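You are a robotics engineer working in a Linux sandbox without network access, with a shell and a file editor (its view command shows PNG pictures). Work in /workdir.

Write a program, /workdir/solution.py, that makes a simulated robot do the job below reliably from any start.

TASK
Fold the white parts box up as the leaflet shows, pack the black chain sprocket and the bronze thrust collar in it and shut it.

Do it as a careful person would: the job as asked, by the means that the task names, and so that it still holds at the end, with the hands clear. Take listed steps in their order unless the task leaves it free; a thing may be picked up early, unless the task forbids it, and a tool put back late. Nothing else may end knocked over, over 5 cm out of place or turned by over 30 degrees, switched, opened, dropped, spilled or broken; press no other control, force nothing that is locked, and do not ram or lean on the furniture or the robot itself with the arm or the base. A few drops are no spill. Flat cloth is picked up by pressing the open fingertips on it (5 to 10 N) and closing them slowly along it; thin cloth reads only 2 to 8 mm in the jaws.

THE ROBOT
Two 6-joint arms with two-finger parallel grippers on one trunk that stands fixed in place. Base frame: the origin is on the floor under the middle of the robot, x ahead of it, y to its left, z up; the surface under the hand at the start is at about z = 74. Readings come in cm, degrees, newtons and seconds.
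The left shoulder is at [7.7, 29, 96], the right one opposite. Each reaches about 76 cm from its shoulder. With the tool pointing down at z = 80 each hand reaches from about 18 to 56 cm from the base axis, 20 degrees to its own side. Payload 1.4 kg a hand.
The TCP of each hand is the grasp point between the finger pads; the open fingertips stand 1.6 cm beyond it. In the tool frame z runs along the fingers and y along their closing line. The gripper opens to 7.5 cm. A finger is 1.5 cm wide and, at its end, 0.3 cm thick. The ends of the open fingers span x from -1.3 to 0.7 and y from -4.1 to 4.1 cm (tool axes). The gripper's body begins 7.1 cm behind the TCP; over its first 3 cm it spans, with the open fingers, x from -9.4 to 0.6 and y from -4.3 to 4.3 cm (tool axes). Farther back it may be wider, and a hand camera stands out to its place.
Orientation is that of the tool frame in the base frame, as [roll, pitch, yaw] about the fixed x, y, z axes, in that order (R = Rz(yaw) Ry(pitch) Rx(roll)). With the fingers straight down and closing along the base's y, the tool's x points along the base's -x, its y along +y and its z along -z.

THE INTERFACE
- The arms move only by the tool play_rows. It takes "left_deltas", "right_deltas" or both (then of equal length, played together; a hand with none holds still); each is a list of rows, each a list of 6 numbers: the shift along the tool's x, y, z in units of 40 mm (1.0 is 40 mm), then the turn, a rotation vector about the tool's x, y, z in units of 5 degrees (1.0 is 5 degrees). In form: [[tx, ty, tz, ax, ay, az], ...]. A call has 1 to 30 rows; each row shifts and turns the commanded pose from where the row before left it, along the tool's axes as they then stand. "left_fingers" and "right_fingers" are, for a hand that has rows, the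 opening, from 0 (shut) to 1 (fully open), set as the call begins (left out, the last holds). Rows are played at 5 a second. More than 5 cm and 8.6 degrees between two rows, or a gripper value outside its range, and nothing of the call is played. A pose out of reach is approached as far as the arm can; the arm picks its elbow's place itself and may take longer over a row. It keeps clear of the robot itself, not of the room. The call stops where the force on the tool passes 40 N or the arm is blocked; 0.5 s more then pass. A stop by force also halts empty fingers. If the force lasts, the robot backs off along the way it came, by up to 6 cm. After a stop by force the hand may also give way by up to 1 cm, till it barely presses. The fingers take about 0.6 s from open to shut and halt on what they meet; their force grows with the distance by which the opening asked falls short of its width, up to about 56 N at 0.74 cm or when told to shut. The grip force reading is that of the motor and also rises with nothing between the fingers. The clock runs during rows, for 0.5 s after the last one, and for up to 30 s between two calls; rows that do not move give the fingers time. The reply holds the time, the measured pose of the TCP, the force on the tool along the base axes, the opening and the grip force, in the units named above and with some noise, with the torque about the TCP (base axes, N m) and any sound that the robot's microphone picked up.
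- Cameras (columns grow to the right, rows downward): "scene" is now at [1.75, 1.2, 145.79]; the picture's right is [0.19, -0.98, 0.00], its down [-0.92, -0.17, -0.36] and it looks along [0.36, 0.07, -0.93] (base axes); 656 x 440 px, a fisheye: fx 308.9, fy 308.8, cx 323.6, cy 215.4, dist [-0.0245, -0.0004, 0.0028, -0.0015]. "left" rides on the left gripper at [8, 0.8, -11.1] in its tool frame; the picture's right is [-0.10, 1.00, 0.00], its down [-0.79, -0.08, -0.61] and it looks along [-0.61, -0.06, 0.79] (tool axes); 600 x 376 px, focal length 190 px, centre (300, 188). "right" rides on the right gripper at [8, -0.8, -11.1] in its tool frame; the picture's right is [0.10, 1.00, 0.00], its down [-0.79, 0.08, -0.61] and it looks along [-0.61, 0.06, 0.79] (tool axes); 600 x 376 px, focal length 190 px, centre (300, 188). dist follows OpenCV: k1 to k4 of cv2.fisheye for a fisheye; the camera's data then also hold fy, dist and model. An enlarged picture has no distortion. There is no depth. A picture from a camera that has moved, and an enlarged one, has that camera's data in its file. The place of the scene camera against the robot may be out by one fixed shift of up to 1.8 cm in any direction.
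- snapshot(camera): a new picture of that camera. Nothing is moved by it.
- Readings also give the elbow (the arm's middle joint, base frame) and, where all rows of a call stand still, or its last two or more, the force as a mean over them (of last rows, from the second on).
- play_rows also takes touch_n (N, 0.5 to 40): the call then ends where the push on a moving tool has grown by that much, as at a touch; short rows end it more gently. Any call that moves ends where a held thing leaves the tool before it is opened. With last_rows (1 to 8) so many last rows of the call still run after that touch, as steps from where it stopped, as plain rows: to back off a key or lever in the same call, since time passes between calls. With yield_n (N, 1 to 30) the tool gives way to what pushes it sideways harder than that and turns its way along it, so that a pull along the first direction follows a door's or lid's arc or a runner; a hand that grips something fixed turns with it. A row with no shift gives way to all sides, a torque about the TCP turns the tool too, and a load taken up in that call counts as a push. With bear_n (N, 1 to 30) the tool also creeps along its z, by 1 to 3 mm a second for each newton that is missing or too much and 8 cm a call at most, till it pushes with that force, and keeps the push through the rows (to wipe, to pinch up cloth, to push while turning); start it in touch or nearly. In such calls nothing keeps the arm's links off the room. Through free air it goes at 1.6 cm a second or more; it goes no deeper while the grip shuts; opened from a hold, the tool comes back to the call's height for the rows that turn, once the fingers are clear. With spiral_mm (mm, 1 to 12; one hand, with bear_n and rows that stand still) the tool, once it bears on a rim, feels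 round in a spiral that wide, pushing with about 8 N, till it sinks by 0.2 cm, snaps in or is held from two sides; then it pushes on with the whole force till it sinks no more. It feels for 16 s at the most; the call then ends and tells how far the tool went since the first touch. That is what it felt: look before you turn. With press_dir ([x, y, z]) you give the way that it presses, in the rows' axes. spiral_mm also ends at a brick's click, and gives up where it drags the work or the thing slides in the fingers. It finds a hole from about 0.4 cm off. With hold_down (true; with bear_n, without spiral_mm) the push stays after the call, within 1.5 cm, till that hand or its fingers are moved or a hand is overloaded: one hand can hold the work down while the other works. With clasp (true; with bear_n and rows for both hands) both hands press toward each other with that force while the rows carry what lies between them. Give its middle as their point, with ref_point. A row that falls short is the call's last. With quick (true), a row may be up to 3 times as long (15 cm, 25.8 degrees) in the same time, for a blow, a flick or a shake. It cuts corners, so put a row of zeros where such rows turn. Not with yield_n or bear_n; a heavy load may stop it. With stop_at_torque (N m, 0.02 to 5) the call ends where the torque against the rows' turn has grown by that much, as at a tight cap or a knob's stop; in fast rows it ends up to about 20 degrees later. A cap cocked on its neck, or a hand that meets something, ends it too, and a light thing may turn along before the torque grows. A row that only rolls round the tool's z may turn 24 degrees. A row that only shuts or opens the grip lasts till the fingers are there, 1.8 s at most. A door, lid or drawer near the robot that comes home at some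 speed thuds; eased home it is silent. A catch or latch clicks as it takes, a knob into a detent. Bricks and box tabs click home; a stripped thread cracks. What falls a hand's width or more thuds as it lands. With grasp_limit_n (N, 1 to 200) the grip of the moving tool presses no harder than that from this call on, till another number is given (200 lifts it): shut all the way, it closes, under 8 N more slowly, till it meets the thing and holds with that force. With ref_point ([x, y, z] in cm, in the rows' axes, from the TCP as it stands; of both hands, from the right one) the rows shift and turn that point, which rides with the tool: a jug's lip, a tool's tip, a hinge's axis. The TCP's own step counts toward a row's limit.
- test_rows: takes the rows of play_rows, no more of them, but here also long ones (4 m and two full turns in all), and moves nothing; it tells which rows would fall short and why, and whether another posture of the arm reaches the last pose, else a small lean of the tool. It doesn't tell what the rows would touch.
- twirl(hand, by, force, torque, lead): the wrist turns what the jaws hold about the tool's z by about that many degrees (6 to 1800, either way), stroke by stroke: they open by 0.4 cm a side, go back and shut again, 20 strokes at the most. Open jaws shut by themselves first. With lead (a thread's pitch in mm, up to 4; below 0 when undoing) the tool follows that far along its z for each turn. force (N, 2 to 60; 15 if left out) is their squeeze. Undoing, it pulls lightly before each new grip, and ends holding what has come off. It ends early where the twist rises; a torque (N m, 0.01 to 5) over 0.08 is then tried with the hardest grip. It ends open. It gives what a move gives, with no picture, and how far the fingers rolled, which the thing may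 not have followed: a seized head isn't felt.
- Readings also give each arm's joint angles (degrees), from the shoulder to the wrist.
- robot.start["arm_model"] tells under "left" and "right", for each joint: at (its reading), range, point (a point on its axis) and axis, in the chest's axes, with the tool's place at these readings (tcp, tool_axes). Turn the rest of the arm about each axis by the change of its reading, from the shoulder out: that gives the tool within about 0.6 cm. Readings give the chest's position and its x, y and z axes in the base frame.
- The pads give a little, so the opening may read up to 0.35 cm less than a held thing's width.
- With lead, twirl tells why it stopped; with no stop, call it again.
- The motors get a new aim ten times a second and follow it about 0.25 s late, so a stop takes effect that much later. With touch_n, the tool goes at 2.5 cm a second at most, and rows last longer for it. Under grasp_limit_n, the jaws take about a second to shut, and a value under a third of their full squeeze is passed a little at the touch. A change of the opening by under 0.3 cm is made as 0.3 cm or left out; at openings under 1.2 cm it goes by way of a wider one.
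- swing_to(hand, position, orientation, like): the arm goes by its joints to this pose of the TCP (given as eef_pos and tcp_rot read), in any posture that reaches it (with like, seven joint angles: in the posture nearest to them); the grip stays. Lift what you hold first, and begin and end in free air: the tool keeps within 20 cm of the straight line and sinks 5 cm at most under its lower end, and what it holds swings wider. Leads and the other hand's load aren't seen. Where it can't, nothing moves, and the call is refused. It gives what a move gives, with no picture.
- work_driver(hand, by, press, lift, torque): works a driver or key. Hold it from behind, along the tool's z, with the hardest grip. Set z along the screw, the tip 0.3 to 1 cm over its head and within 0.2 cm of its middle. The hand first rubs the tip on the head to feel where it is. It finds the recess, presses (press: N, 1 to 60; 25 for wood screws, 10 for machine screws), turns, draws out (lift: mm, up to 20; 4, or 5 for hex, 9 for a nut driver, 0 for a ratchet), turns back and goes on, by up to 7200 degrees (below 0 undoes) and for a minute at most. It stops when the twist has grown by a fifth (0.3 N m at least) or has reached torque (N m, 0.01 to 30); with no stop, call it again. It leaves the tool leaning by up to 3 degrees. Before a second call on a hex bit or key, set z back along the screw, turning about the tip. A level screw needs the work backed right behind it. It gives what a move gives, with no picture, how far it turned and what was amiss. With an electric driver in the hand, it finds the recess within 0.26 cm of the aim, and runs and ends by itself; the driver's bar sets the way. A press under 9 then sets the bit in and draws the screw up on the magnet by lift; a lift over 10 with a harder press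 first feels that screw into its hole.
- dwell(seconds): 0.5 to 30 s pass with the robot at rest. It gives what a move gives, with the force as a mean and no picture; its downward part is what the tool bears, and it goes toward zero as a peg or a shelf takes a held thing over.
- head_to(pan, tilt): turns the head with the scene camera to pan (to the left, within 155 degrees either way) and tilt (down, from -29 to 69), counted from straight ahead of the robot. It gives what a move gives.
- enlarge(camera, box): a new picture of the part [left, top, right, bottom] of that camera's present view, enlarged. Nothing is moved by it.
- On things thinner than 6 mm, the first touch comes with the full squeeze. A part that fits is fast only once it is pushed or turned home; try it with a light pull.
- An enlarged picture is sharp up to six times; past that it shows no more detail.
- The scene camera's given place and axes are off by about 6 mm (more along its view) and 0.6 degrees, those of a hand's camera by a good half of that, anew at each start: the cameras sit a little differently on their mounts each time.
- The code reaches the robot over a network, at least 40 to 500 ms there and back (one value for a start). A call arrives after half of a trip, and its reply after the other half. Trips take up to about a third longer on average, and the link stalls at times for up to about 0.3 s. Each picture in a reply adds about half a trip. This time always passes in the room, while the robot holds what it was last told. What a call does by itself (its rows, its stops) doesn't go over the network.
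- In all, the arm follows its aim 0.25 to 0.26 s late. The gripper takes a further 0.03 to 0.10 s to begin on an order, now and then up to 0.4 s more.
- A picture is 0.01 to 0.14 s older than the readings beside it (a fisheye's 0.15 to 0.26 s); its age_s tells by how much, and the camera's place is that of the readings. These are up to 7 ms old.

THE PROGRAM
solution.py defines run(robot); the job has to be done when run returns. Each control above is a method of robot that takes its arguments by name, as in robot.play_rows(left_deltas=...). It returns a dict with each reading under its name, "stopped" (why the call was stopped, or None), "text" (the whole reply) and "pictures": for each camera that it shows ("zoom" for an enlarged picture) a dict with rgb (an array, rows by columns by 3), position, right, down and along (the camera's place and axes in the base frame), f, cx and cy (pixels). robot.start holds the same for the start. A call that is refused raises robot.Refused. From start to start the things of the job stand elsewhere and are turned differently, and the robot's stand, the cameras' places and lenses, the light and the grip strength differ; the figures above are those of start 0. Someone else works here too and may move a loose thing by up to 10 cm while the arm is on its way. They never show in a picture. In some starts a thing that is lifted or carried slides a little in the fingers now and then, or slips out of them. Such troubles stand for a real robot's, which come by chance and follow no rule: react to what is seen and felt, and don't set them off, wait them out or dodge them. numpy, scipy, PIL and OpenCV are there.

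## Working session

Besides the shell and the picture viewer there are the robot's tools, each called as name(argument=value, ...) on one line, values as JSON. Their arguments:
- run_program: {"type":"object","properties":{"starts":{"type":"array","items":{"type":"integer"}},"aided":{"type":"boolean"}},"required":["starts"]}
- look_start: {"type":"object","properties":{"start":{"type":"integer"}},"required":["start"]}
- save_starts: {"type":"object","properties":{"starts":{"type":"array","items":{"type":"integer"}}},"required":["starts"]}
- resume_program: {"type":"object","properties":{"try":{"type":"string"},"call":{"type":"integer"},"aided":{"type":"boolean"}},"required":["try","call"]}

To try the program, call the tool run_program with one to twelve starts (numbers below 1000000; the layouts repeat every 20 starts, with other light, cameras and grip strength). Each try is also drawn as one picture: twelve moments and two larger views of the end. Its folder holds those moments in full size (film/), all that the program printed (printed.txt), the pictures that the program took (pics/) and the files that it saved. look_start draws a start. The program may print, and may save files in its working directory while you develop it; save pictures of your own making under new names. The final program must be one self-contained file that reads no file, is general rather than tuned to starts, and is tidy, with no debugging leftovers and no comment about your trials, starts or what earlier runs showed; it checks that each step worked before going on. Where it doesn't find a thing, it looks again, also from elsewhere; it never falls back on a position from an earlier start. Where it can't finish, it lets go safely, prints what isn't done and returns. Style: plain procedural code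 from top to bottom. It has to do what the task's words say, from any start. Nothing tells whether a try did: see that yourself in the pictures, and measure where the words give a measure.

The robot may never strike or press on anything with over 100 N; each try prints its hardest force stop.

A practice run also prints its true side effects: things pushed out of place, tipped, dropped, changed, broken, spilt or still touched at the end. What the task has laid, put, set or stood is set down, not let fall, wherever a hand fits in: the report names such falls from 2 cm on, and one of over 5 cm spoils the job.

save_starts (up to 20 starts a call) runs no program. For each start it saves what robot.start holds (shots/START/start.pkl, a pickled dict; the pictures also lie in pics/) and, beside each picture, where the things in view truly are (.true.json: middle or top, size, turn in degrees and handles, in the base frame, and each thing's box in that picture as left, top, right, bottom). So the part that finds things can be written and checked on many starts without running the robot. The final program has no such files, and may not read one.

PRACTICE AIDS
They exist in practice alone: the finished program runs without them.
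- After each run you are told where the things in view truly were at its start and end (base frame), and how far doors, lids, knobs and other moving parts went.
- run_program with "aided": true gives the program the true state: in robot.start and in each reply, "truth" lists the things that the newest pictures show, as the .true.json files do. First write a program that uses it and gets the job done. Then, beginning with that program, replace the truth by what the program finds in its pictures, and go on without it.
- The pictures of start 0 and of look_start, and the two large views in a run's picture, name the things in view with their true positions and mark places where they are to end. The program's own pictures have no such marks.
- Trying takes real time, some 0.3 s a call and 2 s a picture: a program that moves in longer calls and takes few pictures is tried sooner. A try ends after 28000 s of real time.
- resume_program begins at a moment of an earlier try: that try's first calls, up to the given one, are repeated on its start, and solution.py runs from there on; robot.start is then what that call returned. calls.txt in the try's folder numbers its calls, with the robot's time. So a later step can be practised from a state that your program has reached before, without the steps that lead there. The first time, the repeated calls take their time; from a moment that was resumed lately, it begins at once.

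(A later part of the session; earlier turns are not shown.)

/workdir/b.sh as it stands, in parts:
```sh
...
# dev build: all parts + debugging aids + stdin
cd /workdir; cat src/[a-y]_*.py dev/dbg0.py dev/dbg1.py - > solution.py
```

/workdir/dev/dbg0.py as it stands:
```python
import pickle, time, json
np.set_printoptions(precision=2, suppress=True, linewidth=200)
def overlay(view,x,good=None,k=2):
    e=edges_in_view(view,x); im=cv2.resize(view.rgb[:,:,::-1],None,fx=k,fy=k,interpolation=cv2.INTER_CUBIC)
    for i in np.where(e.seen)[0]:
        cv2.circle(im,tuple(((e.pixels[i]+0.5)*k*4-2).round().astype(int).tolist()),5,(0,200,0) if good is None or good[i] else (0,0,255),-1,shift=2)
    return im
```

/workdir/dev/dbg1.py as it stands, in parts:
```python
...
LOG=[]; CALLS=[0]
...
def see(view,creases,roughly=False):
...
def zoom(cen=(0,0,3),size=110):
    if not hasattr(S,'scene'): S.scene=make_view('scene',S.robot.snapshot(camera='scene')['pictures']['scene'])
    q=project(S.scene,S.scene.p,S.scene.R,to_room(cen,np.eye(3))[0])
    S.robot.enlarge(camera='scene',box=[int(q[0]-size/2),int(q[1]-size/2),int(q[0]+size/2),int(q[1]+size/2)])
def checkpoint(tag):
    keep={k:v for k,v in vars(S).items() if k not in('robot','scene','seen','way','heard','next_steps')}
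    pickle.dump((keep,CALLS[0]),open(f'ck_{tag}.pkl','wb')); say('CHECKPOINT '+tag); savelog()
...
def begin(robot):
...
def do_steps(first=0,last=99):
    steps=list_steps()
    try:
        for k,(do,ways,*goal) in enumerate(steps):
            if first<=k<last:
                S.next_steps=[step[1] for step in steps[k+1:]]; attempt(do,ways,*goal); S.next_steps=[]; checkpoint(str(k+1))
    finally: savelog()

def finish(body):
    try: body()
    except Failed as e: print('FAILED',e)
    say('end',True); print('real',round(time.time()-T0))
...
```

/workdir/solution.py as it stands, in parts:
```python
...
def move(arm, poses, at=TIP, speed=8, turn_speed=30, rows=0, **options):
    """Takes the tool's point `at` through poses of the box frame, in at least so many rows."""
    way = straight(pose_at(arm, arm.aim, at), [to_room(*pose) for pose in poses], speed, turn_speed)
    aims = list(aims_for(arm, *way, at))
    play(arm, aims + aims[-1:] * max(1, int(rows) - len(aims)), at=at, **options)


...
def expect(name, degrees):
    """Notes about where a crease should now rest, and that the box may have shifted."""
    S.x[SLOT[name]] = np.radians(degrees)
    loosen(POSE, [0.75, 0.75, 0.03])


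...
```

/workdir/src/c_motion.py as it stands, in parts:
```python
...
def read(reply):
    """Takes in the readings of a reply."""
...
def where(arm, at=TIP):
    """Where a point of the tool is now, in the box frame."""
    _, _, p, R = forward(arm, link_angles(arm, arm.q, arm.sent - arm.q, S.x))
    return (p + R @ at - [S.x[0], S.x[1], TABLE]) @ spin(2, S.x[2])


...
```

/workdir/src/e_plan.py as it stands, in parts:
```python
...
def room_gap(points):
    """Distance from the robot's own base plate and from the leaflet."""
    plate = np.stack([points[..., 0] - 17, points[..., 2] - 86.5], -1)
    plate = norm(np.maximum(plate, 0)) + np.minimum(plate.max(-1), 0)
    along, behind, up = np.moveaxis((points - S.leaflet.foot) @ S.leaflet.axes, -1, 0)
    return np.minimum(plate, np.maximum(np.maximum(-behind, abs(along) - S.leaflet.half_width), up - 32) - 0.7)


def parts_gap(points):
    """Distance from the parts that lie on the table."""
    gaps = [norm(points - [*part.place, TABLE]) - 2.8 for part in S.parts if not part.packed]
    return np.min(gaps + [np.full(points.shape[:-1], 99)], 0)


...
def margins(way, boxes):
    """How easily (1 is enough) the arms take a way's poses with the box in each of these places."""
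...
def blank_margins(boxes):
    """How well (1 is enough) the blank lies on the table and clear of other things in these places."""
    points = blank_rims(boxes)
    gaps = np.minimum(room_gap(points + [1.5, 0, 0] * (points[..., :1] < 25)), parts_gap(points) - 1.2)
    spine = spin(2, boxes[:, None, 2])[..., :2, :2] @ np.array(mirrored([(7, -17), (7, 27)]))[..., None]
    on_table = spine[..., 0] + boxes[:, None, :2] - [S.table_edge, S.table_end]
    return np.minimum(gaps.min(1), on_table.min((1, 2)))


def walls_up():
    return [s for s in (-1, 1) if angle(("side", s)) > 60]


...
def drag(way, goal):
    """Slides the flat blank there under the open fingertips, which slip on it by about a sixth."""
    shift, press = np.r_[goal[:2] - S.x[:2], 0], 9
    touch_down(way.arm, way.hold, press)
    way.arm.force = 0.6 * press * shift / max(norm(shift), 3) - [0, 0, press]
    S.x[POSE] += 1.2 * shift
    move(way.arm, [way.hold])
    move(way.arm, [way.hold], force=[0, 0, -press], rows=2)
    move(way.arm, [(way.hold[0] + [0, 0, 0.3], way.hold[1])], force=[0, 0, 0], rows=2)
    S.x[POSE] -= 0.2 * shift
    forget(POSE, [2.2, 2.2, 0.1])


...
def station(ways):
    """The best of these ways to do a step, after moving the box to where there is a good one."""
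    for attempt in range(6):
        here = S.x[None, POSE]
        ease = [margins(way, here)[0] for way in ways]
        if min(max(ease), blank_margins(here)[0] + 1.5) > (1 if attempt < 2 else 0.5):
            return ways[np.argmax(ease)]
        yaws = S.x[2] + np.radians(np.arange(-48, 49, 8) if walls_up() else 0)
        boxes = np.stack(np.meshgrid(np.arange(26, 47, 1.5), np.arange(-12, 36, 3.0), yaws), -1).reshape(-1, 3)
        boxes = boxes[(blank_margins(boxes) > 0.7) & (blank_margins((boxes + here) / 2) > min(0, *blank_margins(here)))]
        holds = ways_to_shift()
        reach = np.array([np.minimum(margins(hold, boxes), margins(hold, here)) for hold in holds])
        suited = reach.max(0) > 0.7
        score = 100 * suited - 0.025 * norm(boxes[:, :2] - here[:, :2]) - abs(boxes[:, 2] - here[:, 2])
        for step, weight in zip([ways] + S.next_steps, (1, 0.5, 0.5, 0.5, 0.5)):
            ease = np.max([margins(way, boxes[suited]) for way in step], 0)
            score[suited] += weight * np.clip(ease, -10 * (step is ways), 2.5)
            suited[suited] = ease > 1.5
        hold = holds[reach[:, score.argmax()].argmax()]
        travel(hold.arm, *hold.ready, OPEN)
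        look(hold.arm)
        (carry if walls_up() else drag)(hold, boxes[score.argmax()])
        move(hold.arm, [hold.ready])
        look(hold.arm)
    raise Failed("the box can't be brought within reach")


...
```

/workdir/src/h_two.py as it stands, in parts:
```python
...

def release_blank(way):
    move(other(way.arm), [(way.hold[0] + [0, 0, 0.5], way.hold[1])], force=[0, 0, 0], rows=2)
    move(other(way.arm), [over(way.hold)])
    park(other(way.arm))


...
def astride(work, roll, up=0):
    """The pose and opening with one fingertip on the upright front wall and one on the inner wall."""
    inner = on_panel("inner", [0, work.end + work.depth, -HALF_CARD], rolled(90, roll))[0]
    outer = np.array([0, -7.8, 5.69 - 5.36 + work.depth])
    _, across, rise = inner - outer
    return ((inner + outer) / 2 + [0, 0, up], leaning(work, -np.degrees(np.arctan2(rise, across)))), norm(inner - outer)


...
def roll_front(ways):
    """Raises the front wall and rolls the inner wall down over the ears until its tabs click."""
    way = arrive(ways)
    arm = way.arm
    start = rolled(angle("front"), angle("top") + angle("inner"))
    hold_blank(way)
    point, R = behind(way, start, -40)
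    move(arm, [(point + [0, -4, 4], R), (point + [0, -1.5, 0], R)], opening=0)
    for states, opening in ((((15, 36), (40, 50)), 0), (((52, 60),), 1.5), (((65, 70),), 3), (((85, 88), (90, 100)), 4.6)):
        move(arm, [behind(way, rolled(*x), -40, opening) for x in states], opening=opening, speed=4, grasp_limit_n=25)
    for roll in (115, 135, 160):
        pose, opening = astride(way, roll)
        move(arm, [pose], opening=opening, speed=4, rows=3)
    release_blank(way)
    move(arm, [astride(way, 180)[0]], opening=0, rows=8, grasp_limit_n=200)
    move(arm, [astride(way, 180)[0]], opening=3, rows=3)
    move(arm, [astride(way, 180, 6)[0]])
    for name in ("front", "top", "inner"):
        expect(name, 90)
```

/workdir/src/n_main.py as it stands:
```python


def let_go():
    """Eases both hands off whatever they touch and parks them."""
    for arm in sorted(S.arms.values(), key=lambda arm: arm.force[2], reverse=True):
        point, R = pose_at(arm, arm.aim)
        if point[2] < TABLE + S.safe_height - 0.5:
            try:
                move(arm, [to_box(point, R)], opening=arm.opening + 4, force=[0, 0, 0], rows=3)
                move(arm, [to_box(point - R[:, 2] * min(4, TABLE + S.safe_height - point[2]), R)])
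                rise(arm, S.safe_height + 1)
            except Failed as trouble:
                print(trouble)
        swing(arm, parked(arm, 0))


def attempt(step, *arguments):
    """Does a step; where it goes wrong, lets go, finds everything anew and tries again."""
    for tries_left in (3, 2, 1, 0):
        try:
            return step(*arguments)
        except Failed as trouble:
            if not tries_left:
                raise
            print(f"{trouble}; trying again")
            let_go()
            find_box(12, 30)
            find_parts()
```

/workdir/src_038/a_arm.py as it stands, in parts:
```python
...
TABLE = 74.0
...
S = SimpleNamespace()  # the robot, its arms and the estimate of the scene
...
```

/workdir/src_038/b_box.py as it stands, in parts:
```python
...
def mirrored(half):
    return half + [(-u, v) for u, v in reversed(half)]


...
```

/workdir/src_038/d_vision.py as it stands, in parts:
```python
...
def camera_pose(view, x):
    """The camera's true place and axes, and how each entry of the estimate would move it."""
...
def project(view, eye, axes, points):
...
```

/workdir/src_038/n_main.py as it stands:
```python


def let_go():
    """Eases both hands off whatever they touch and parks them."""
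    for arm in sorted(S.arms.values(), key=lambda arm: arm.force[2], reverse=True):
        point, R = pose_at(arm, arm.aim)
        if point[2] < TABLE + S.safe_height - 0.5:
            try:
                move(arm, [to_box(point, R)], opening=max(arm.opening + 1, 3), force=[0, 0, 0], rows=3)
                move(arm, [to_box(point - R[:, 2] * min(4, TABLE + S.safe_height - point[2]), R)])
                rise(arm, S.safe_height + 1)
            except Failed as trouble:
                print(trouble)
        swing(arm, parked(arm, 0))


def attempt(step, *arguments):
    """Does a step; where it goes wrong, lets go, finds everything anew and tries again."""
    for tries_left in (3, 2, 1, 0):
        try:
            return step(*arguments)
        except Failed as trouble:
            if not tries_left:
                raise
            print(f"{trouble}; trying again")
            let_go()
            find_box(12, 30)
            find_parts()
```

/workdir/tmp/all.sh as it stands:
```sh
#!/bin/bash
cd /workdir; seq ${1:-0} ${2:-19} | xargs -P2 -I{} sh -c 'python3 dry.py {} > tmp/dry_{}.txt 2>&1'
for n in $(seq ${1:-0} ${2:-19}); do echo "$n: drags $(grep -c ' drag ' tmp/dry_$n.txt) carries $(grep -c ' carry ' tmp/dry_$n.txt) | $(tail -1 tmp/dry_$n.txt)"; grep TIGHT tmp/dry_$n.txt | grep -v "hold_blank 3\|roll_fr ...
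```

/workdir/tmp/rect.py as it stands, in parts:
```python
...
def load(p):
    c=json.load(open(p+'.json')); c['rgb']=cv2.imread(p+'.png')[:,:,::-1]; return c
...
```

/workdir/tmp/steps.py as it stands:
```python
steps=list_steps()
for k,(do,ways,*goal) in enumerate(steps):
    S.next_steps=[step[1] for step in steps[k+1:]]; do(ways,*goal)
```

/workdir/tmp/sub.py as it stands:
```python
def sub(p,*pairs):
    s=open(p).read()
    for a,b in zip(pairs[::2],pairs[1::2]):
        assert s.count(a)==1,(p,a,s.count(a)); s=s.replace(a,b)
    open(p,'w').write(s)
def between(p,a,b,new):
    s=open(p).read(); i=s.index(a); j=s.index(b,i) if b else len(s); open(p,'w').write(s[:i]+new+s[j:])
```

```bash
cd /workdir && head -12 tmp/dry_8.txt; head -12 tmp/dry_9.txt; cat tmp/dry_18.txt; python3 -c "
import json; R=json.load(open('tmp/room.json'))
for k in ('8','9','18'): print(R[k])"; python3 dry.py 8 "
steps=list_steps()
for yaw in (19,10,0):
  boxes=np.stack(np.meshgrid(np.arange(26,47,1.5),np.arange(-12,36,3.),np.radians([yaw])),-1).reshape(-1,3); b=blank_margins(boxes); boxes=boxes[b>.7]; print(yaw,len(boxes),boxes[:,0].min(),boxes[:,0].max(),boxes[:,1].min(),boxes[:,1].max())
  for do,ways,*g in steps[:3]:
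    m=np.max([margins(w,boxes) for w in ways],0); print(ways[0].name,(m>1).sum(),m.max(),boxes[m.argmax()])
"
```

```text
parts [[55.0, -3.0], [25.0, -20.0]] [[50.0, -28.0], [29.0, -28.0]] 71
  drag l to [36.5  3. ] 19.0
116s 49 fold_flap inner r cpu 0.1
  drag l to [36.5  6. ] 19.0
  drag l to [36.5  6. ] 19.0
  drag l to [36.5  6. ] 19.0
  drag l to [36.5  6. ] 19.0
  drag l to [36.5  6. ] 19.0
  drag l to [36.5  6. ] 19.0
Traceback (most recent call last):
  File "/workdir/dry.py", line 73, in <module>
    exec(sys.argv[2] if len(sys.argv)>2 else open('tmp/steps.py').read())
parts [[61.0, -4.0], [50.0, -4.0]] [[50.0, -28.0], [40.0, -28.0]] 72
  TIGHT drag 6 l arms/room/joint/table [ 24.    6.6 -14.3   2.3] {}
  TIGHT drag 7 l arms/room/joint/table [ 24.    6.6 -14.3   2.3] {}
  TIGHT drag 8 l arms/room/joint/table [ 23.9   6.6 -14.3   2.6] {}
  drag l to [41. -3.] 30.0
123s 50 fold_flap inner r cpu 0.1
  drag l to [41. 33.] 30.0
194s 77 fold_flap ('side', 1) l cpu 0.2
  carry l to [38. 15.] 22.0
256s 101 fold_flap ('side', -1) l cpu 0.5
297s 116 fold_ear ('ear', -1, -1) r cpu 0.1
  carry l to [35.  6.] 6.0
parts [[38.0, -9.0], [51.0, -7.0]] [[50.0, -29.0], [40.0, -29.0]] 70
  drag l to [38. 21.] -160.0
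113s 48 fold_flap inner l cpu 0.2
160s 67 fold_flap ('side', -1) l cpu 0.1
206s 85 fold_flap ('side', 1) l cpu 0.1
250s 100 fold_ear ('ear', 1, -1) l cpu 0.1
291s 114 fold_ear ('ear', -1, -1) l cpu 0.1
  carry l to [33.5  9. ] -176.0
348s 136 fold_ear ('ear', 1, 1) r cpu 0.8
388s 150 fold_ear ('ear', -1, 1) r cpu 0.1
  TIGHT hold_blank 3 r arms/room/joint/table [12.1  4.7 63.4  1.7] {('ear', -1, 1): -0.2}
  TIGHT roll_front 14 l arms/room/joint/table [41.4  6.4 53.1  4.5] {('ear', -1, -1): -0.2}
432s 170 roll_front inner l cpu 0.1
505s 199 fold_flap ('wing', -1) r cpu 0.1
  carry l to [41.  9.] -192.0
592s 234 fold_flap ('wing', 1) r cpu 0.7
660s 261 fold_flap flap r cpu 0.2
  carry l to [36.5 -6. ] -176.0
  TIGHT take 10 r arms/room/joint/table [53.6 12.  42.7  2.5] {'flap': -0.6, ('wing', -1): -0.2}
  TIGHT take 12 r arms/room/joint/table [53.6 12.  50.9  2.5] {('wing', -1): -0.1}
730s 293 pack  r cpu 0.6
755s 303 lift_lid back r cpu 0.1
804s 324 shut_lid lid r cpu 0.1
{'edge': 20.0, 'end': -34.0, 'foot': [50, 28], 'yaw': -81, 'parts': [[55.1, -3.4], [24.6, -20.1]]}
{'edge': 20.0, 'end': -33.5, 'foot': [64, 36], 'yaw': -110, 'parts': [[61.4, -4.3], [49.8, -3.9]]}
{'edge': 19.5, 'end': -35.0, 'foot': [60, 22], 'yaw': -79, 'parts': [[38.2, -8.7], [50.9, -7.2]]}
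parts [[55.0, -3.0], [25.0, -20.0]] [[50.0, -28.0], [29.0, -28.0]] 71
19 15 36.5 41.0 -6.0 9.0
inner 13 5.295350481264323 [36.5  0.   0.3]
('side', 1) 0 -0.8158070185464794 [36.5  6.   0.3]
('side', -1) 2 2.2454024587168373 [36.5  9.   0.3]
10 40 33.5 39.5 -6.0 33.0
inner 32 7.03214928567314 [33.5 27.   0.2]
('side', 1) 4 2.202789997106885 [33.5  9.   0.2]
('side', -1) 4 1.620675131741823 [36.5 18.   0.2]
0 45 30.5 36.5 -3.0 33.0
inner 41 6.249167013112902 [33.5 18.   0. ]
('side', 1) 25 4.501824800363151 [30.5 15.   0. ]
('side', -1) 0 -0.09088478747485737 [33.5  3.   0. ]
```

```bash
cd /workdir && cat > tmp/plate.py <<'E'
import sys,json,pickle,glob,time
src=''.join(open(f).read() for f in sorted(glob.glob('src/[a-y]_*.py'))); exec(compile(src,'SRC','exec')); exec(open('dev/dbg0.py').read())
S.arms,LOG,S.table_edge=pickle.load(open('runs/038_start0/log.pkl','rb')); ims=[]
for k in (26,20,30,17):
    v,x0,c0,cr,xt,ro=LOG[k]; S.x,S.cov=x0.copy(),c0.copy(); ok=see(v,cr,ro); eye,axes,_=camera_pose(v,S.x); print(eye)
    im=np.clip((v.rgb[:,:,::-1]/255.)**.6*255,0,255).astype(np.uint8).copy()
    for z,c in ((86.5,(0,255,0)),(83,(0,255,255)),(80,(0,0,255)),(77,(255,0,255)),(74,(255,0,0))):
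        P=np.array([[17,y,z] for y in np.arange(-40,45,2.)]); P=P[(P-eye)@axes[:,2]>3]
        for p in project(v,eye,axes,P): cv2.circle(im,tuple(int(a) for a in p),1,c,-1)
    ims.append(im)
cv2.imwrite('tmp/a.png',np.vstack([np.hstack(ims[i:i+2]) for i in range(0,len(ims),2)]))
E
python3 tmp/plate.py
```

```text
[28.48 36.71 97.16]
[33.2  31.11 96.02]
[23.57  1.95 96.27]
[48.17 15.68 97.19]
```

View /workdir/tmp/a.png

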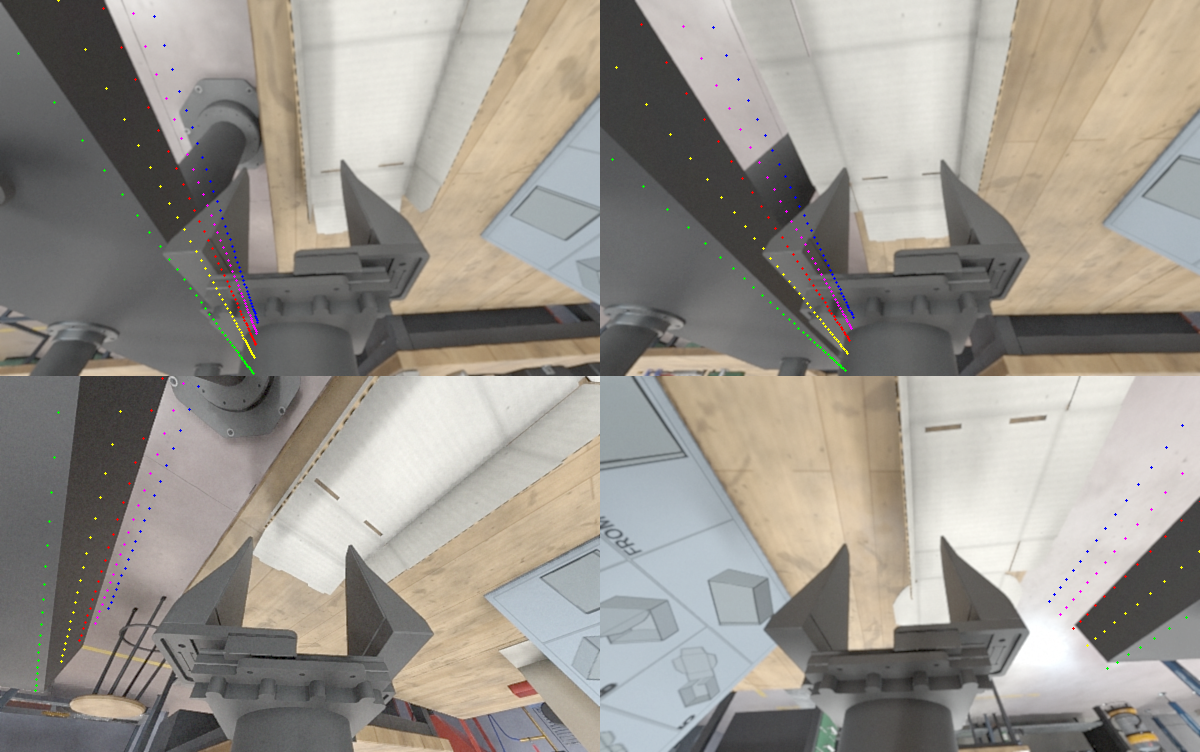

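```bash
cd /workdir && python3 - <<'E'
exec(open('tmp/sub.py').read())
sub('src/e_plan.py','''    gaps = np.minimum(room_gap(points + [1.5, 0, 0] * (points[..., :1] < 25)), parts_gap(points) - 1.2)
''','''    height = points[..., 2] - TABLE
    under_plate = np.where(height < 4, 5, 1) * (points[..., 0] < 25)
    gaps = np.minimum(room_gap(points + under_plate[..., None] * [1, 0, 0]), parts_gap(points) - 1.2 - 0.9 * height)
''','mirrored([(7, -17), (7, 27)])','mirrored([(6, -14), (6, 24)])',
'''        reach = np.array([np.minimum(margins(hold, boxes), margins(hold, here)) for hold in holds])
''','''        ends = boxes + (0 if walls_up() else SLIP) * (boxes - here)
        reach = np.array([np.minimum(margins(hold, ends), margins(hold, here)) for hold in holds])
''','''    """Slides the flat blank there under the open fingertips, which slip on it by about a sixth."""''','''    """Slides the flat blank there under the open fingertips."""''','+= 1.2 * shift','+= (1 + SLIP) * shift','-= 0.2 * shift','-= SLIP * shift','def walls_up','SLIP = 0.2  # how much farther pressing fingertips go than the blank under them\n\n\ndef walls_up')
E
tmp/all.sh; grep -h "drag\|carry" tmp/dry_8.txt tmp/dry_9.txt tmp/dry_14.txt tmp/dry_18.txt
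```

```text
0: drags 1 carries 2 | 801s 318 shut_lid lid l cpu 0.1
1: drags 1 carries 2 | 797s 318 shut_lid lid l cpu 0.1
2: drags 1 carries 2 | 805s 322 shut_lid lid l cpu 0.1
3: drags 1 carries 2 | 799s 320 shut_lid lid l cpu 0.1
4: drags 1 carries 3 | 808s 326 shut_lid lid l cpu 0.1
5: drags 0 carries 2 | 782s 311 shut_lid lid l cpu 0.1
6: drags 1 carries 3 | 810s 326 shut_lid lid l cpu 0.1
7: drags 1 carries 2 | 796s 320 shut_lid lid l cpu 0.1
8: drags 3 carries 4 | 847s 346 shut_lid lid l cpu 1.6
9: drags 1 carries 2 | 791s 318 shut_lid lid l cpu 0.1
10: drags 0 carries 3 | 795s 319 shut_lid lid l cpu 0.1
11: drags 1 carries 2 | 804s 318 shut_lid lid l cpu 0.1
12: drags 1 carries 2 | 793s 317 shut_lid lid l cpu 0.1
13: drags 0 carries 3 | 807s 321 shut_lid lid l cpu 0.1
14: drags 1 carries 2 | 805s 319 shut_lid lid l cpu 0.1
15: drags 1 carries 2 | 790s 318 shut_lid lid l cpu 0.1
16: drags 1 carries 2 | 790s 318 shut_lid lid l cpu 0.1
17: drags 1 carries 2 | 806s 317 shut_lid lid l cpu 0.1
18: drags 1 carries 4 | 829s 332 shut_lid lid r cpu 0.1
19: drags 1 carries 2 | 795s 318 shut_lid lid l cpu 0.1
  drag r to [35. -6.] 19.0
  drag l to [35.  6.] 19.0
  drag l to [35.  6.] 19.0
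  carry l to [38. 15.] 19.0
  carry l to [33.5  9. ] 3.0
  carry l to [35.  6.] -5.0
  carry l to [33.5  3. ] -5.0
  drag l to [38. 21.] 30.0
  carry l to [35.  6.] 6.0
  carry l to [32.  3.] -10.0
  drag l to [39.5 33. ] -37.0
  carry l to [38.  6.] -5.0
  carry r to [35.  6.] -5.0
  drag l to [38. 21.] -160.0
  carry l to [33.5  9. ] -176.0
  carry l to [41.  9.] -192.0
  carry l to [33.5  6. ] -192.0
  carry l to [38. 21.] -192.0
```

```bash
cd /workdir && python3 - <<'E'
exec(open('tmp/sub.py').read())
sub('src/h_two.py','''    for roll in (115, 135, 160):''','''    zoom()
    for roll in (115, 135, 160):''','''    release_blank(way)
    move(arm, [astride(way, 180)[0]], opening=0''','''    release_blank(way)
    zoom()
    move(arm, [astride(way, 180)[0]], opening=0''','''    for name in ("front", "top", "inner"):
        expect(name, 90)''','''    zoom()
    for name in ("front", "top", "inner"):
        expect(name, 90)''')
sub('dev/dbg1.py',"attempt(do,ways,*goal); S.next_steps=[]; checkpoint(str(k+1))","""_=0
                try: attempt(do,ways,*goal)
                except Failed as e:
                    print('STEP FAILED',k,e)
                    if k<6: raise
                    let_go(); S.doubt={}
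                S.next_steps=[]; checkpoint(str(k+1))""")
sub('src/n_main.py','(3, 2, 1, 0)','(2, 1, 0)')
E
./b.sh <<'E'
def run(robot): finish(lambda:(begin(robot),do_steps(0,99)))
E
python3 -m pyflakes solution.py 2>/dev/null | head
```

```text
(no output)
```

run_program(starts=[0,8,14,18,4], aided=true)

```text
start 0: the program ran to its end; ended at 1274 s after 640 calls; force stops 3, the hardest at 40 N; side effects: order box lid is still touched; picture: runs/039_start0/film.png
truly, at the start (base frame, cm): white parts box middle [39.0, 14.9, 74.1], turned 6.0 degrees; black chain sprocket middle [40.5, -20.7, 74.8], turned -58.0 degrees; white parts box inside top [39.0, 15.1, 74.3], turned 6.0 degrees; bronze thrust collar middle [61.5, -8.5, 74.8], turned -108.0 degrees; white parts box left side middle [28.7, 13.7, 74.1], turned to -0.0 degrees (shut 90.0, open 0.0); white parts box inner wall middle [40.9, -1.6, 74.1], turned to -0.0 degrees (shut 90.0, open 0.0); white parts box left front ear middle [29.8, 3.5, 74.1], turned to -0.0 degrees (shut 90.0, open 0.0); white parts box wall top middle [40.5, 1.5, 74.1], turned to -0.0 degrees (shut 90.0, open 0.0); white parts box left back ear middle [27.6, 23.9, 74.1], turned to 0.0 degrees (shut 90.0, open 0.0); white parts box front wall middle [40.2, 4.5, 74.1], turned to -0.0 degrees (shut 90.0, open 0.0); white parts box back wall middle [37.9, 25.3, 74.1], turned to -0.0 degrees (shut 90.0, open 0.0); white parts box right side middle [49.4, 16.0, 74.1], turned to -0.0 degrees (shut 90.0, open 0.0); white parts box right front ear middle [50.5, 5.8, 74.1], turned to -0.0 degrees (shut 90.0, open 0.0); white parts box left lid wing middle [27.5, 34.4, 74.1], turned to 0.0 degrees (shut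 90.0, open 0.0); white parts box right back ear middle [48.2, 26.2, 74.1], turned to 0.0 degrees (shut 90.0, open 0.0); white parts box lid middle [36.8, 35.1, 74.1], turned to 0.0 degrees (shut 90.0, open 0.0)
truly, at the end (base frame, cm): white parts box middle [32.3, -3.1, 74.1], turned 0.0 degrees; black chain sprocket middle [28.4, -0.1, 75.1], turned 16.0 degrees; white parts box inside top [32.3, -2.9, 74.3], turned 0.0 degrees; bronze thrust collar middle [35.2, -0.5, 75.1], turned -39.0 degrees; white parts box lid middle [32.2, 7.3, 86.5], turned to 6.2 degrees (shut 90.0, open 0.0); white parts box left lid wing middle [25.1, 5.2, 87.2], turned to 90.0 degrees (shut 90.0, open 0.0); white parts box left front ear middle [26.6, -10.9, 77.7], turned to 81.9 degrees (shut 90.0, open 0.0); white parts box lid flap middle [32.3, 6.2, 93.7], turned to 96.1 degrees (shut 90.0, open 0.0); white parts box right lid wing middle [39.3, 5.3, 87.2], turned to 93.9 degrees (shut 90.0, open 0.0); white parts box right front ear middle [38.1, -10.9, 77.7], turned to 80.1 degrees (shut 90.0, open 0.0); white parts box back wall middle [32.3, 5.3, 76.8], turned to 74.2 degrees (shut 90.0, open 0.0); white parts box left back ear middle [26.5, 4.5, 77.7], turned to 84.1 degrees (shut 90.0, open 0.0); white parts box front wall middle [32.4, -13.5, 74.2], turned to 0.0 degrees (shut 90.0, open 0.0); white parts box right back ear middle [38.0, 4.6, 77.7], turned to 83.8 degrees (shut 90.0, open 0.0); white parts box left side middle [23.8, -3.2, 76.8], turned to 71.4 degrees (shut 90.0, open 0.0); white parts box right side middle [40.8, -3.0, 76.8], turned to 72.0 degrees (shut 90.0, open 0.0)
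truly, parts that move: white parts box left side turns from 90 (shut) to 0 (open) degrees: -0 at the start, -0 to 132.4 on the way, 71.4 at the end; white parts box inner wall turns from 90 (shut) to 0 (open) degrees: -0 at the start, -0 to 44.9 on the way, 21.5 at the end; white parts box left front ear turns from 90 (shut) to 0 (open) degrees: -0 at the start, -0.1 to 142.8 on the way, 81.9 at the end; white parts box wall top turns from 90 (shut) to 0 (open) degrees: -0 at the start, -0.3 to 3.4 on the way, 0.2 at the end; white parts box left back ear turns from 90 (shut) to 0 (open) degrees: 0 at the start, 0 to 144 on the way, 84.1 at the end; white parts box front wall turns from 90 (shut) to 0 (open) degrees: -0 at the start, -0.1 to 4.9 on the way, 0 at the end; white parts box back wall turns from 90 (shut) to 0 (open) degrees: -0 at the start, -3.5 to 78.7 on the way, 74.2 at the end; white parts box right side turns from 90 (shut) to 0 (open) degrees: -0 at the start, -0 to 135.3 on the way, 72 at the end
the left hand stopped short: stopped in row 4 (left hand): the held thing left the tool; the commanded pose is now the measured one; trying again
the right hand stopped short: stopped in row 11 (right hand): the force on the tool passed its limit at 40 N (the readings are from after the stop); the commanded pose is now the measured one; trying again
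the right hand stopped short: stopped in row 11 (right hand): the force on the tool passed its limit at 40 N (the readings are from after the stop); the commanded pose is now the measured one; trying again
STEP FAILED 7 the right hand stopped short: stopped in row 11 (right hand): the force on the tool passed its limit at 40 N (the readings are from after the stop); the commanded pose is now the measured one
the left hand stopped short: stopped in row 14 (left hand): the held thing left the tool; the commanded pose is now the measured one; trying again
the lid won't stay up; trying again
the lid won't stay up; trying again
STEP FAILED 12 the lid won't stay up
1274 #640 end back=74 lid=6 flap=96 s-=71 w-=90 e--=82 e-+=84 s+=72 w+=94 e+-=80 e++=84 B[32.3, -3.1, 74.1],0,0
real 4063

start 8: the program ran to its end; ended at 1617 s after 687 calls; force stops 0; side effects: none; picture: runs/039_start8/film.png
truly, at the start (base frame, cm): white parts box middle [30.0, 4.0, 74.1], turned 19.0 degrees; black chain sprocket middle [55.1, -3.4, 74.8], turned -4.0 degrees; white parts box inside top [29.9, 4.1, 74.3], turned 19.0 degrees; bronze thrust collar middle [24.6, -20.1, 74.8], turned 82.0 degrees; white parts box back wall middle [26.6, 13.8, 74.1], turned to -0.0 degrees (shut 90.0, open 0.0); white parts box right back ear middle [36.5, 17.0, 74.1], turned to 0.0 degrees (shut 90.0, open 0.0); white parts box right side middle [39.8, 7.3, 74.1], turned to -0.0 degrees (shut 90.0, open 0.0); white parts box left back ear middle [16.8, 10.3, 74.1], turned to 0.0 degrees (shut 90.0, open 0.0); white parts box lid middle [23.4, 23.2, 74.1], turned to -0.0 degrees (shut 90.0, open 0.0); white parts box inner wall middle [35.4, -11.7, 74.1], turned to -0.0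 degrees (shut 90.0, open 0.0); white parts box left side middle [20.1, 0.6, 74.1], turned to -0.0 degrees (shut 90.0, open 0.0); white parts box right lid wing middle [32.1, 26.5, 74.1], turned to 0.0 degrees (shut 90.0, open 0.0); white parts box front wall middle [33.4, -5.9, 74.1], turned to -0.0 degrees (shut 90.0, open 0.0); white parts box right front ear middle [43.1, -2.4, 74.1], turned to -0.0 degrees (shut 90.0, open 0.0); white parts box wall top middle [34.4, -8.8, 74.1], turned to -0.0 degrees (shut 90.0, open 0.0); white parts box left front ear middle [23.5, -9.1, 74.1], turned to -0.0 degrees (shut 90.0, open 0.0)
truly, at the end (base frame, cm): white parts box middle [33.7, 2.8, 74.1], turned -13.0 degrees; black chain sprocket middle [28.3, -16.1, 74.8], turned 43.0 degrees; white parts box inside top [33.8, 3.0, 74.3], turned -13.0 degrees; bronze thrust collar middle [35.9, 2.1, 75.1], turned 134.0 degrees; white parts box inner wall middle [30.7, -10.0, 79.8], turned to 48.8 degrees (shut 90.0, open 0.0); white parts box wall top middle [30.8, -9.7, 76.9], turned to 13.2 degrees (shut 90.0, open 0.0); white parts box left front ear middle [26.3, -3.3, 77.7], turned to 83.1 degrees (shut 90.0, open 0.0); white parts box right front ear middle [37.3, -5.9, 77.5], turned to 83.4 degrees (shut 90.0, open 0.0); white parts box front wall middle [31.4, -7.0, 75.4], turned to 26.9 degrees (shut 90.0, open 0.0); white parts box left side middle [25.4, 4.8, 76.8], turned to 70.2 degrees (shut 90.0, open 0.0); white parts box right side middle [41.9, 0.9, 76.8], turned to 75.6 degrees (shut 90.0, open 0.0); white parts box left back ear middle [29.8, 11.7, 77.7], turned to 81.8 degrees (shut 90.0, open 0.0); white parts box right back ear middle [40.9, 9.1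, 77.5], turned to 81.5 degrees (shut 90.0, open 0.0); white parts box back wall middle [36.1, 13.0, 74.1], turned to 0.0 degrees (shut 90.0, open 0.0); white parts box lid middle [38.4, 22.6, 74.1], turned to -0.0 degrees (shut 90.0, open 0.0); white parts box left lid wing middle [31.6, 24.5, 76.2], turned to 95.0 degrees (shut 90.0, open 0.0)
truly, parts that move: white parts box back wall turns from 90 (shut) to 0 (open) degrees: -0 at the start, -1.3 to 11.6 on the way, 0 at the end; white parts box right back ear turns from 90 (shut) to 0 (open) degrees: 0 at the start, 0 to 144.4 on the way, 81.5 at the end; white parts box right side turns from 90 (shut) to 0 (open) degrees: -0 at the start, -0 to 130.8 on the way, 75.6 at the end; white parts box left back ear turns from 90 (shut) to 0 (open) degrees: 0 at the start, 0 to 143.2 on the way, 81.8 at the end; white parts box lid turns from 90 (shut) to 0 (open) degrees: -0 at the start, -0.2 to 10.2 on the way, -0 at the end; white parts box inner wall turns from 90 (shut) to 0 (open) degrees: -0 at the start, -0 to 91.5 on the way, 48.8 at the end; white parts box left side turns from 90 (shut) to 0 (open) degrees: -0 at the start, -0 to 128.8 on the way, 70.2 at the end; white parts box right lid wing turns from 90 (shut) to 0 (open) degrees: 0 at the start, -0.1 to 154.1 on the way, 89.6 at the end
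the left hand stopped short: stopped in row 11 (left hand): the held thing left the tool; the commanded pose is now the measured one; trying again
the lid won't stay up; trying again
the lid won't stay up; trying again
STEP FAILED 12 the lid won't stay up
1616 #687 end front=27 top=13 inner=49 s-=70 w-=95 e--=83 e-+=82 s+=76 e+-=83 e++=82 B[33.7, 2.8, 74.1],-13,0
real 4971

start 14: the program ran to its end; ended at 58 s after 36 calls; force stops 0; side effects: none; picture: runs/039_start14/film.png
truly, at the start (base frame, cm): white parts box middle [32.9, 12.2, 74.1], turned -37.0 degrees; black chain sprocket middle [24.3, -14.6, 74.8], turned -173.0 degrees; white parts box inside top [33.0, 12.3, 74.3], turned -37.0 degrees; bronze thrust collar middle [48.2, -5.2, 74.8], turned 149.0 degrees; white parts box back wall middle [39.1, 20.5, 74.1], turned to -0.0 degrees (shut 90.0, open 0.0); white parts box left back ear middle [30.8, 26.7, 74.1], turned to 0.0 degrees (shut 90.0, open 0.0); white parts box lid middle [45.1, 28.4, 74.1], turned to 0.0 degrees (shut 90.0, open 0.0); white parts box right back ear middle [47.3, 14.1, 74.1], turned to 0.0 degrees (shut 90.0, open 0.0); white parts box left side middle [24.5, 18.5, 74.1], turned to -0.0 degrees (shut 90.0, open 0.0); white parts box left lid wing middle [37.9, 34.3, 74.1], turned to 0.0 degrees (shut 90.0, open 0.0); white parts box right front ear middle [34.9, -2.3, 74.1], turned to -0.0 degrees (shut 90.0, open 0.0); white parts box right side middle [41.2, 5.9, 74.1], turned to -0.0 degrees (shut 90.0, open 0.0); white parts box right lid wing middle [52.7, 23.0, 74.1], turned to 0.0 degrees (shut 90.0, open 0.0); white parts box inner wall middle [22.8, -1.0, 74.1], turned to -0.0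 degrees (shut 90.0, open 0.0); white parts box wall top middle [24.7, 1.4, 74.1], turned to -0.0 degrees (shut 90.0, open 0.0); white parts box front wall middle [26.6, 3.9, 74.1], turned to -0.0 degrees (shut 90.0, open 0.0)
truly, at the end (base frame, cm): white parts box middle [32.9, 12.2, 74.1], turned -37.0 degrees; black chain sprocket middle [24.3, -14.6, 74.8], turned -173.0 degrees; white parts box inside top [33.0, 12.3, 74.3], turned -37.0 degrees; bronze thrust collar middle [48.2, -5.2, 74.8], turned 149.0 degrees; white parts box left back ear middle [30.8, 26.7, 74.1], turned to 0.0 degrees (shut 90.0, open 0.0); white parts box left lid wing middle [37.9, 34.3, 74.1], turned to 0.0 degrees (shut 90.0, open 0.0); white parts box left side middle [24.5, 18.5, 74.1], turned to -0.0 degrees (shut 90.0, open 0.0); white parts box lid middle [45.1, 28.4, 74.1], turned to 0.0 degrees (shut 90.0, open 0.0); white parts box back wall middle [39.1, 20.5, 74.1], turned to -0.0 degrees (shut 90.0, open 0.0); white parts box lid flap middle [50.8, 35.9, 74.1], turned to 0.0 degrees (shut 90.0, open 0.0); white parts box left front ear middle [18.4, 10.3, 74.1], turned to -0.0 degrees (shut 90.0, open 0.0); white parts box right lid wing middle [52.7, 23.0, 74.1], turned to 0.0 degrees (shut 90.0, open 0.0); white parts box right back ear middle [47.3, 14.1, 74.1], turned to 0.0 degrees (shut 90.0, open 0.0); white parts box front wall middle [26.6, 3.9, 74.1], turned to -0.0 degrees (shut 90.0, open 0.0); white parts box right side middle [41.2, 5.9, 74.1], turned to -0.0 degrees (shut 90.0, open 0.0); white parts box right front ear middle [34.9, -2.3, 74.1], turned to -0.0 degrees (shut 90.0, open 0.0)
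truly, parts that move: white parts box back wall turns from 90 (shut) to 0 (open) degrees: -0 at the start, -0 to -0 on the way, -0 at the end; white parts box left back ear turns from 90 (shut) to 0 (open) degrees: 0 at the start, 0 to 0 on the way, 0 at the end; white parts box lid turns from 90 (shut) to 0 (open) degrees: 0 at the start, 0 to 0 on the way, 0 at the end; white parts box right back ear turns from 90 (shut) to 0 (open) degrees: 0 at the start, 0 to 0 on the way, 0 at the end; white parts box left side turns from 90 (shut) to 0 (open) degrees: -0 at the start, -0 to -0 on the way, -0 at the end; white parts box left lid wing turns from 90 (shut) to 0 (open) degrees: 0 at the start, 0 to 0 on the way, 0 at the end; white parts box right front ear turns from 90 (shut) to 0 (open) degrees: -0 at the start, -0 to -0 on the way, -0 at the end; white parts box right side turns from 90 (shut) to 0 (open) degrees: -0 at the start, -0 to -0 on the way, -0 at the end
a part is out of reach; trying again
a part is out of reach; trying again
FAILED a part is out of reach
58 #36 end  B[32.9, 12.2, 74.1],-37,0
real 139

start 18: the program ran to its end; ended at 1248 s after 587 calls; force stops 0; side effects: none; picture: runs/039_start18/film.png
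truly, at the start (base frame, cm): white parts box middle [28.8, 29.9, 74.1], turned -160.0 degrees; black chain sprocket middle [38.2, -8.7, 74.8], turned 78.0 degrees; white parts box inside top [28.9, 29.7, 74.3], turned -160.0 degrees; bronze thrust collar middle [50.9, -7.2, 74.8], turned -3.0 degrees; white parts box back wall middle [32.3, 20.1, 74.1], turned to -0.0 degrees (shut 90.0, open 0.0); white parts box right side middle [19.0, 26.4, 74.1], turned to -0.0 degrees (shut 90.0, open 0.0); white parts box left side middle [38.7, 33.4, 74.1], turned to -0.0 degrees (shut 90.0, open 0.0); white parts box right back ear middle [22.5, 16.7, 74.1], turned to 0.0 degrees (shut 90.0, open 0.0); white parts box left back ear middle [42.1, 23.7, 74.1], turned to 0.0 degrees (shut 90.0, open 0.0); white parts box front wall middle [25.3, 39.7, 74.1], turned to -0.0 degrees (shut 90.0, open 0.0); white parts box wall top middle [24.3, 42.6, 74.1], turned to -0.0 degrees (shut 90.0, open 0.0); white parts box left front ear middle [35.2, 43.0, 74.1], turned to -0.0 degrees (shut 90.0, open 0.0); white parts box lid middle [35.7, 10.7, 74.1], turned to 0.0 degrees (shut 90.0, open 0.0); white parts box inner wall middle [23.3, 45.5, 74.1], turned to -0.0 degrees (shut 90.0, open 0.0); white parts box right lid wing middle [27.0, 7.3, 74.1], turned to 0.0 degrees (shut 90.0, open 0.0); white parts box left lid wing middle [44.5, 13.6, 74.1], turned to 0.0 degrees (shut 90.0, open 0.0)
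truly, at the end (base frame, cm): white parts box middle [33.0, -7.6, 74.1], turned 179.0 degrees; black chain sprocket middle [35.6, -9.6, 75.1], turned 135.0 degrees; white parts box inside top [33.0, -7.8, 74.3], turned 179.0 degrees; bronze thrust collar middle [28.9, -9.9, 75.1], turned 56.0 degrees; white parts box inner wall middle [33.2, 2.6, 81.5], turned to 51.1 degrees (shut 90.0, open 0.0); white parts box wall top middle [33.2, 3.7, 78.7], turned to 14.6 degrees (shut 90.0, open 0.0); white parts box front wall middle [33.2, 1.8, 76.3], turned to 50.4 degrees (shut 90.0, open 0.0); white parts box right front ear middle [27.7, 0.1, 77.5], turned to 84.5 degrees (shut 90.0, open 0.0); white parts box left front ear middle [38.6, -0.2, 77.5], turned to 85.9 degrees (shut 90.0, open 0.0); white parts box left side middle [41.3, -7.8, 76.8], turned to 76.7 degrees (shut 90.0, open 0.0); white parts box right side middle [24.7, -7.5, 76.8], turned to 76.0 degrees (shut 90.0, open 0.0); white parts box right back ear middle [27.4, -15.3, 77.5], turned to 80.8 degrees (shut 90.0, open 0.0); white parts box left back ear middle [38.5, -16.1, 77.5], turned to 69.9 degrees (shut 90.0, open 0.0); white parts box back wall middle [32.8, -18.0, 74.4], turned to 6.2 degrees (shut 90.0, open 0.0); white parts box lid middle [32.7, -27.9, 75.1], turned to -3.0 degrees (shut 90.0, open 0.0); white parts box left lid wing middle [39.8, -28.2, 77.3], turned to 90.9 degrees (shut 90.0, open 0.0)
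truly, parts that move: white parts box back wall turns from 90 (shut) to 0 (open) degrees: -0 at the start, -4.4 to 37.4 on the way, 6.2 at the end; white parts box right side turns from 90 (shut) to 0 (open) degrees: -0 at the start, -0 to 129.4 on the way, 76 at the end; white parts box left side turns from 90 (shut) to 0 (open) degrees: -0 at the start, -0 to 133.4 on the way, 76.7 at the end; white parts box right back ear turns from 90 (shut) to 0 (open) degrees: 0 at the start, 0 to 143.4 on the way, 80.8 at the end; white parts box left back ear turns from 90 (shut) to 0 (open) degrees: 0 at the start, 0 to 143.9 on the way, 69.9 at the end; white parts box front wall turns from 90 (shut) to 0 (open) degrees: -0 at the start, -0.1 to 94.1 on the way, 50.4 at the end; white parts box wall top turns from 90 (shut) to 0 (open) degrees: -0 at the start, -0 to 31.4 on the way, 14.6 at the end; white parts box left front ear turns from 90 (shut) to 0 (open) degrees: -0 at the start, -0 to 145.4 on the way, 85.9 at the end
the right hand stopped short: stopped in row 12 (right hand): the held thing left the tool; the commanded pose is now the measured one; trying again
the lid won't stay up; trying again
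STEP FAILED 12 the lid won't stay up
1248 #587 end front=50 top=15 inner=51 back=6 lid=-3 s-=77 w-=91 e--=86 e-+=70 s+=76 e+-=84 e++=81 B[33.0, -7.6, 74.1],179,0
real 3968

start 4: the program ran to its end; ended at 1391 s after 731 calls; force stops 1, the hardest at 40 N; side effects: none; picture: runs/039_start4/film.png
truly, at the start (base frame, cm): white parts box middle [31.2, 20.8, 74.1], turned -15.0 degrees; black chain sprocket middle [46.9, -11.2, 74.8], turned -50.0 degrees; white parts box inside top [31.3, 20.9, 74.3], turned -15.0 degrees; bronze thrust collar middle [56.2, 1.5, 74.8], turned -129.0 degrees; white parts box front wall middle [28.6, 10.7, 74.1], turned to -0.0 degrees (shut 90.0, open 0.0); white parts box left side middle [21.2, 23.4, 74.1], turned to -0.0 degrees (shut 90.0, open 0.0); white parts box wall top middle [27.8, 7.7, 74.1], turned to -0.0 degrees (shut 90.0, open 0.0); white parts box left front ear middle [18.6, 13.5, 74.1], turned to -0.0 degrees (shut 90.0, open 0.0); white parts box right side middle [41.3, 18.1, 74.1], turned to -0.0 degrees (shut 90.0, open 0.0); white parts box inner wall middle [27.0, 4.7, 74.1], turned to -0.0 degrees (shut 90.0, open 0.0); white parts box back wall middle [33.9, 30.8, 74.1], turned to -0.0 degrees (shut 90.0, open 0.0); white parts box right front ear middle [38.7, 8.2, 74.1], turned to -0.0 degrees (shut 90.0, open 0.0); white parts box left back ear middle [23.8, 33.3, 74.1], turned to 0.0 degrees (shut 90.0, open 0.0); white parts box right back ear middle [43.9, 28.0, 74.1], turned to 0.0 degrees (shut 90.0, open 0.0); white parts box lid middle [36.4, 40.4, 74.1], turned to 0.0 degrees (shut 90.0, open 0.0); white parts box left lid wing middle [27.5, 43.1, 74.1],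 turned to 0.0 degrees (shut 90.0, open 0.0)
truly, at the end (base frame, cm): white parts box middle [33.8, 6.4, 74.1], turned -10.0 degrees; black chain sprocket middle [35.6, 2.0, 75.1], turned -14.0 degrees; white parts box inside top [33.9, 6.6, 74.3], turned -10.0 degrees; bronze thrust collar middle [38.5, 4.8, 75.4], turned -81.0 degrees; white parts box inner wall middle [31.9, -4.2, 82.0], turned to 29.8 degrees (shut 90.0, open 0.0); white parts box wall top middle [31.8, -4.4, 79.0], turned to 12.3 degrees (shut 90.0, open 0.0); white parts box front wall middle [32.2, -2.7, 76.4], turned to 54.4 degrees (shut 90.0, open 0.0); white parts box left front ear middle [27.0, -0.1, 77.6], turned to 83.1 degrees (shut 90.0, open 0.0); white parts box right front ear middle [37.6, -2.0, 77.4], turned to 83.5 degrees (shut 90.0, open 0.0); white parts box left side middle [25.6, 8.0, 76.8], turned to 74.7 degrees (shut 90.0, open 0.0); white parts box right side middle [41.8, 5.0, 76.9], turned to 80.2 degrees (shut 90.0, open 0.0); white parts box left back ear middle [29.8, 15.1, 77.6], turned to 81.7 degrees (shut 90.0, open 0.0); white parts box right back ear middle [40.4, 13.2, 77.4], turned to 80.2 degrees (shut 90.0, open 0.0); white parts box back wall middle [35.7, 16.7, 74.1], turned to 0.0 degrees (shut 90.0, open 0.0); white parts box lid middle [37.5, 26.4, 74.1], turned to -0.0 degrees (shut 90.0, open 0.0); white parts box left lid wing middle [30.6, 28.0, 76.3], turned to 92.4 degrees (shut 90.0, open 0.0)
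truly, parts that move: white parts box front wall turns from 90 (shut) to 0 (open) degrees: -0 at the start, -0.1 to 96 on the way, 54.4 at the end; white parts box left side turns from 90 (shut) to 0 (open) degrees: -0 at the start, -0 to 127.9 on the way, 74.7 at the end; white parts box wall top turns from 90 (shut) to 0 (open) degrees: -0 at the start, -0 to 28.8 on the way, 12.3 at the end; white parts box left front ear turns from 90 (shut) to 0 (open) degrees: -0 at the start, -0 to 144 on the way, 83.1 at the end; white parts box right side turns from 90 (shut) to 0 (open) degrees: -0 at the start, -0 to 135.8 on the way, 80.2 at the end; white parts box inner wall turns from 90 (shut) to 0 (open) degrees: -0 at the start, -0 to 54.8 on the way, 29.8 at the end; white parts box back wall turns from 90 (shut) to 0 (open) degrees: -0 at the start, -3.3 to 9.7 on the way, 0 at the end; white parts box right front ear turns from 90 (shut) to 0 (open) degrees: -0 at the start, -2.7 to 144.2 on the way, 83.5 at the end
a part isn't where it was; trying again
the left hand stopped short: stopped in row 9 (left hand): the force on the tool passed its limit at 40 N (the readings are from after the stop); the commanded pose is now the measured one; trying again
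the left hand stopped short: stopped in row 6 (left hand): the held thing left the tool; the commanded pose is now the measured one; trying again
the box can't be brought within reach; trying again
the lid won't stay up; trying again
the lid won't stay up; trying again
STEP FAILED 12 the lid won't stay up
1391 #731 end front=54 top=12 inner=30 s-=75 w-=92 e--=83 e-+=82 s+=80 e+-=84 e++=80 B[33.8, 6.4, 74.1],-10,0
real 4451
```

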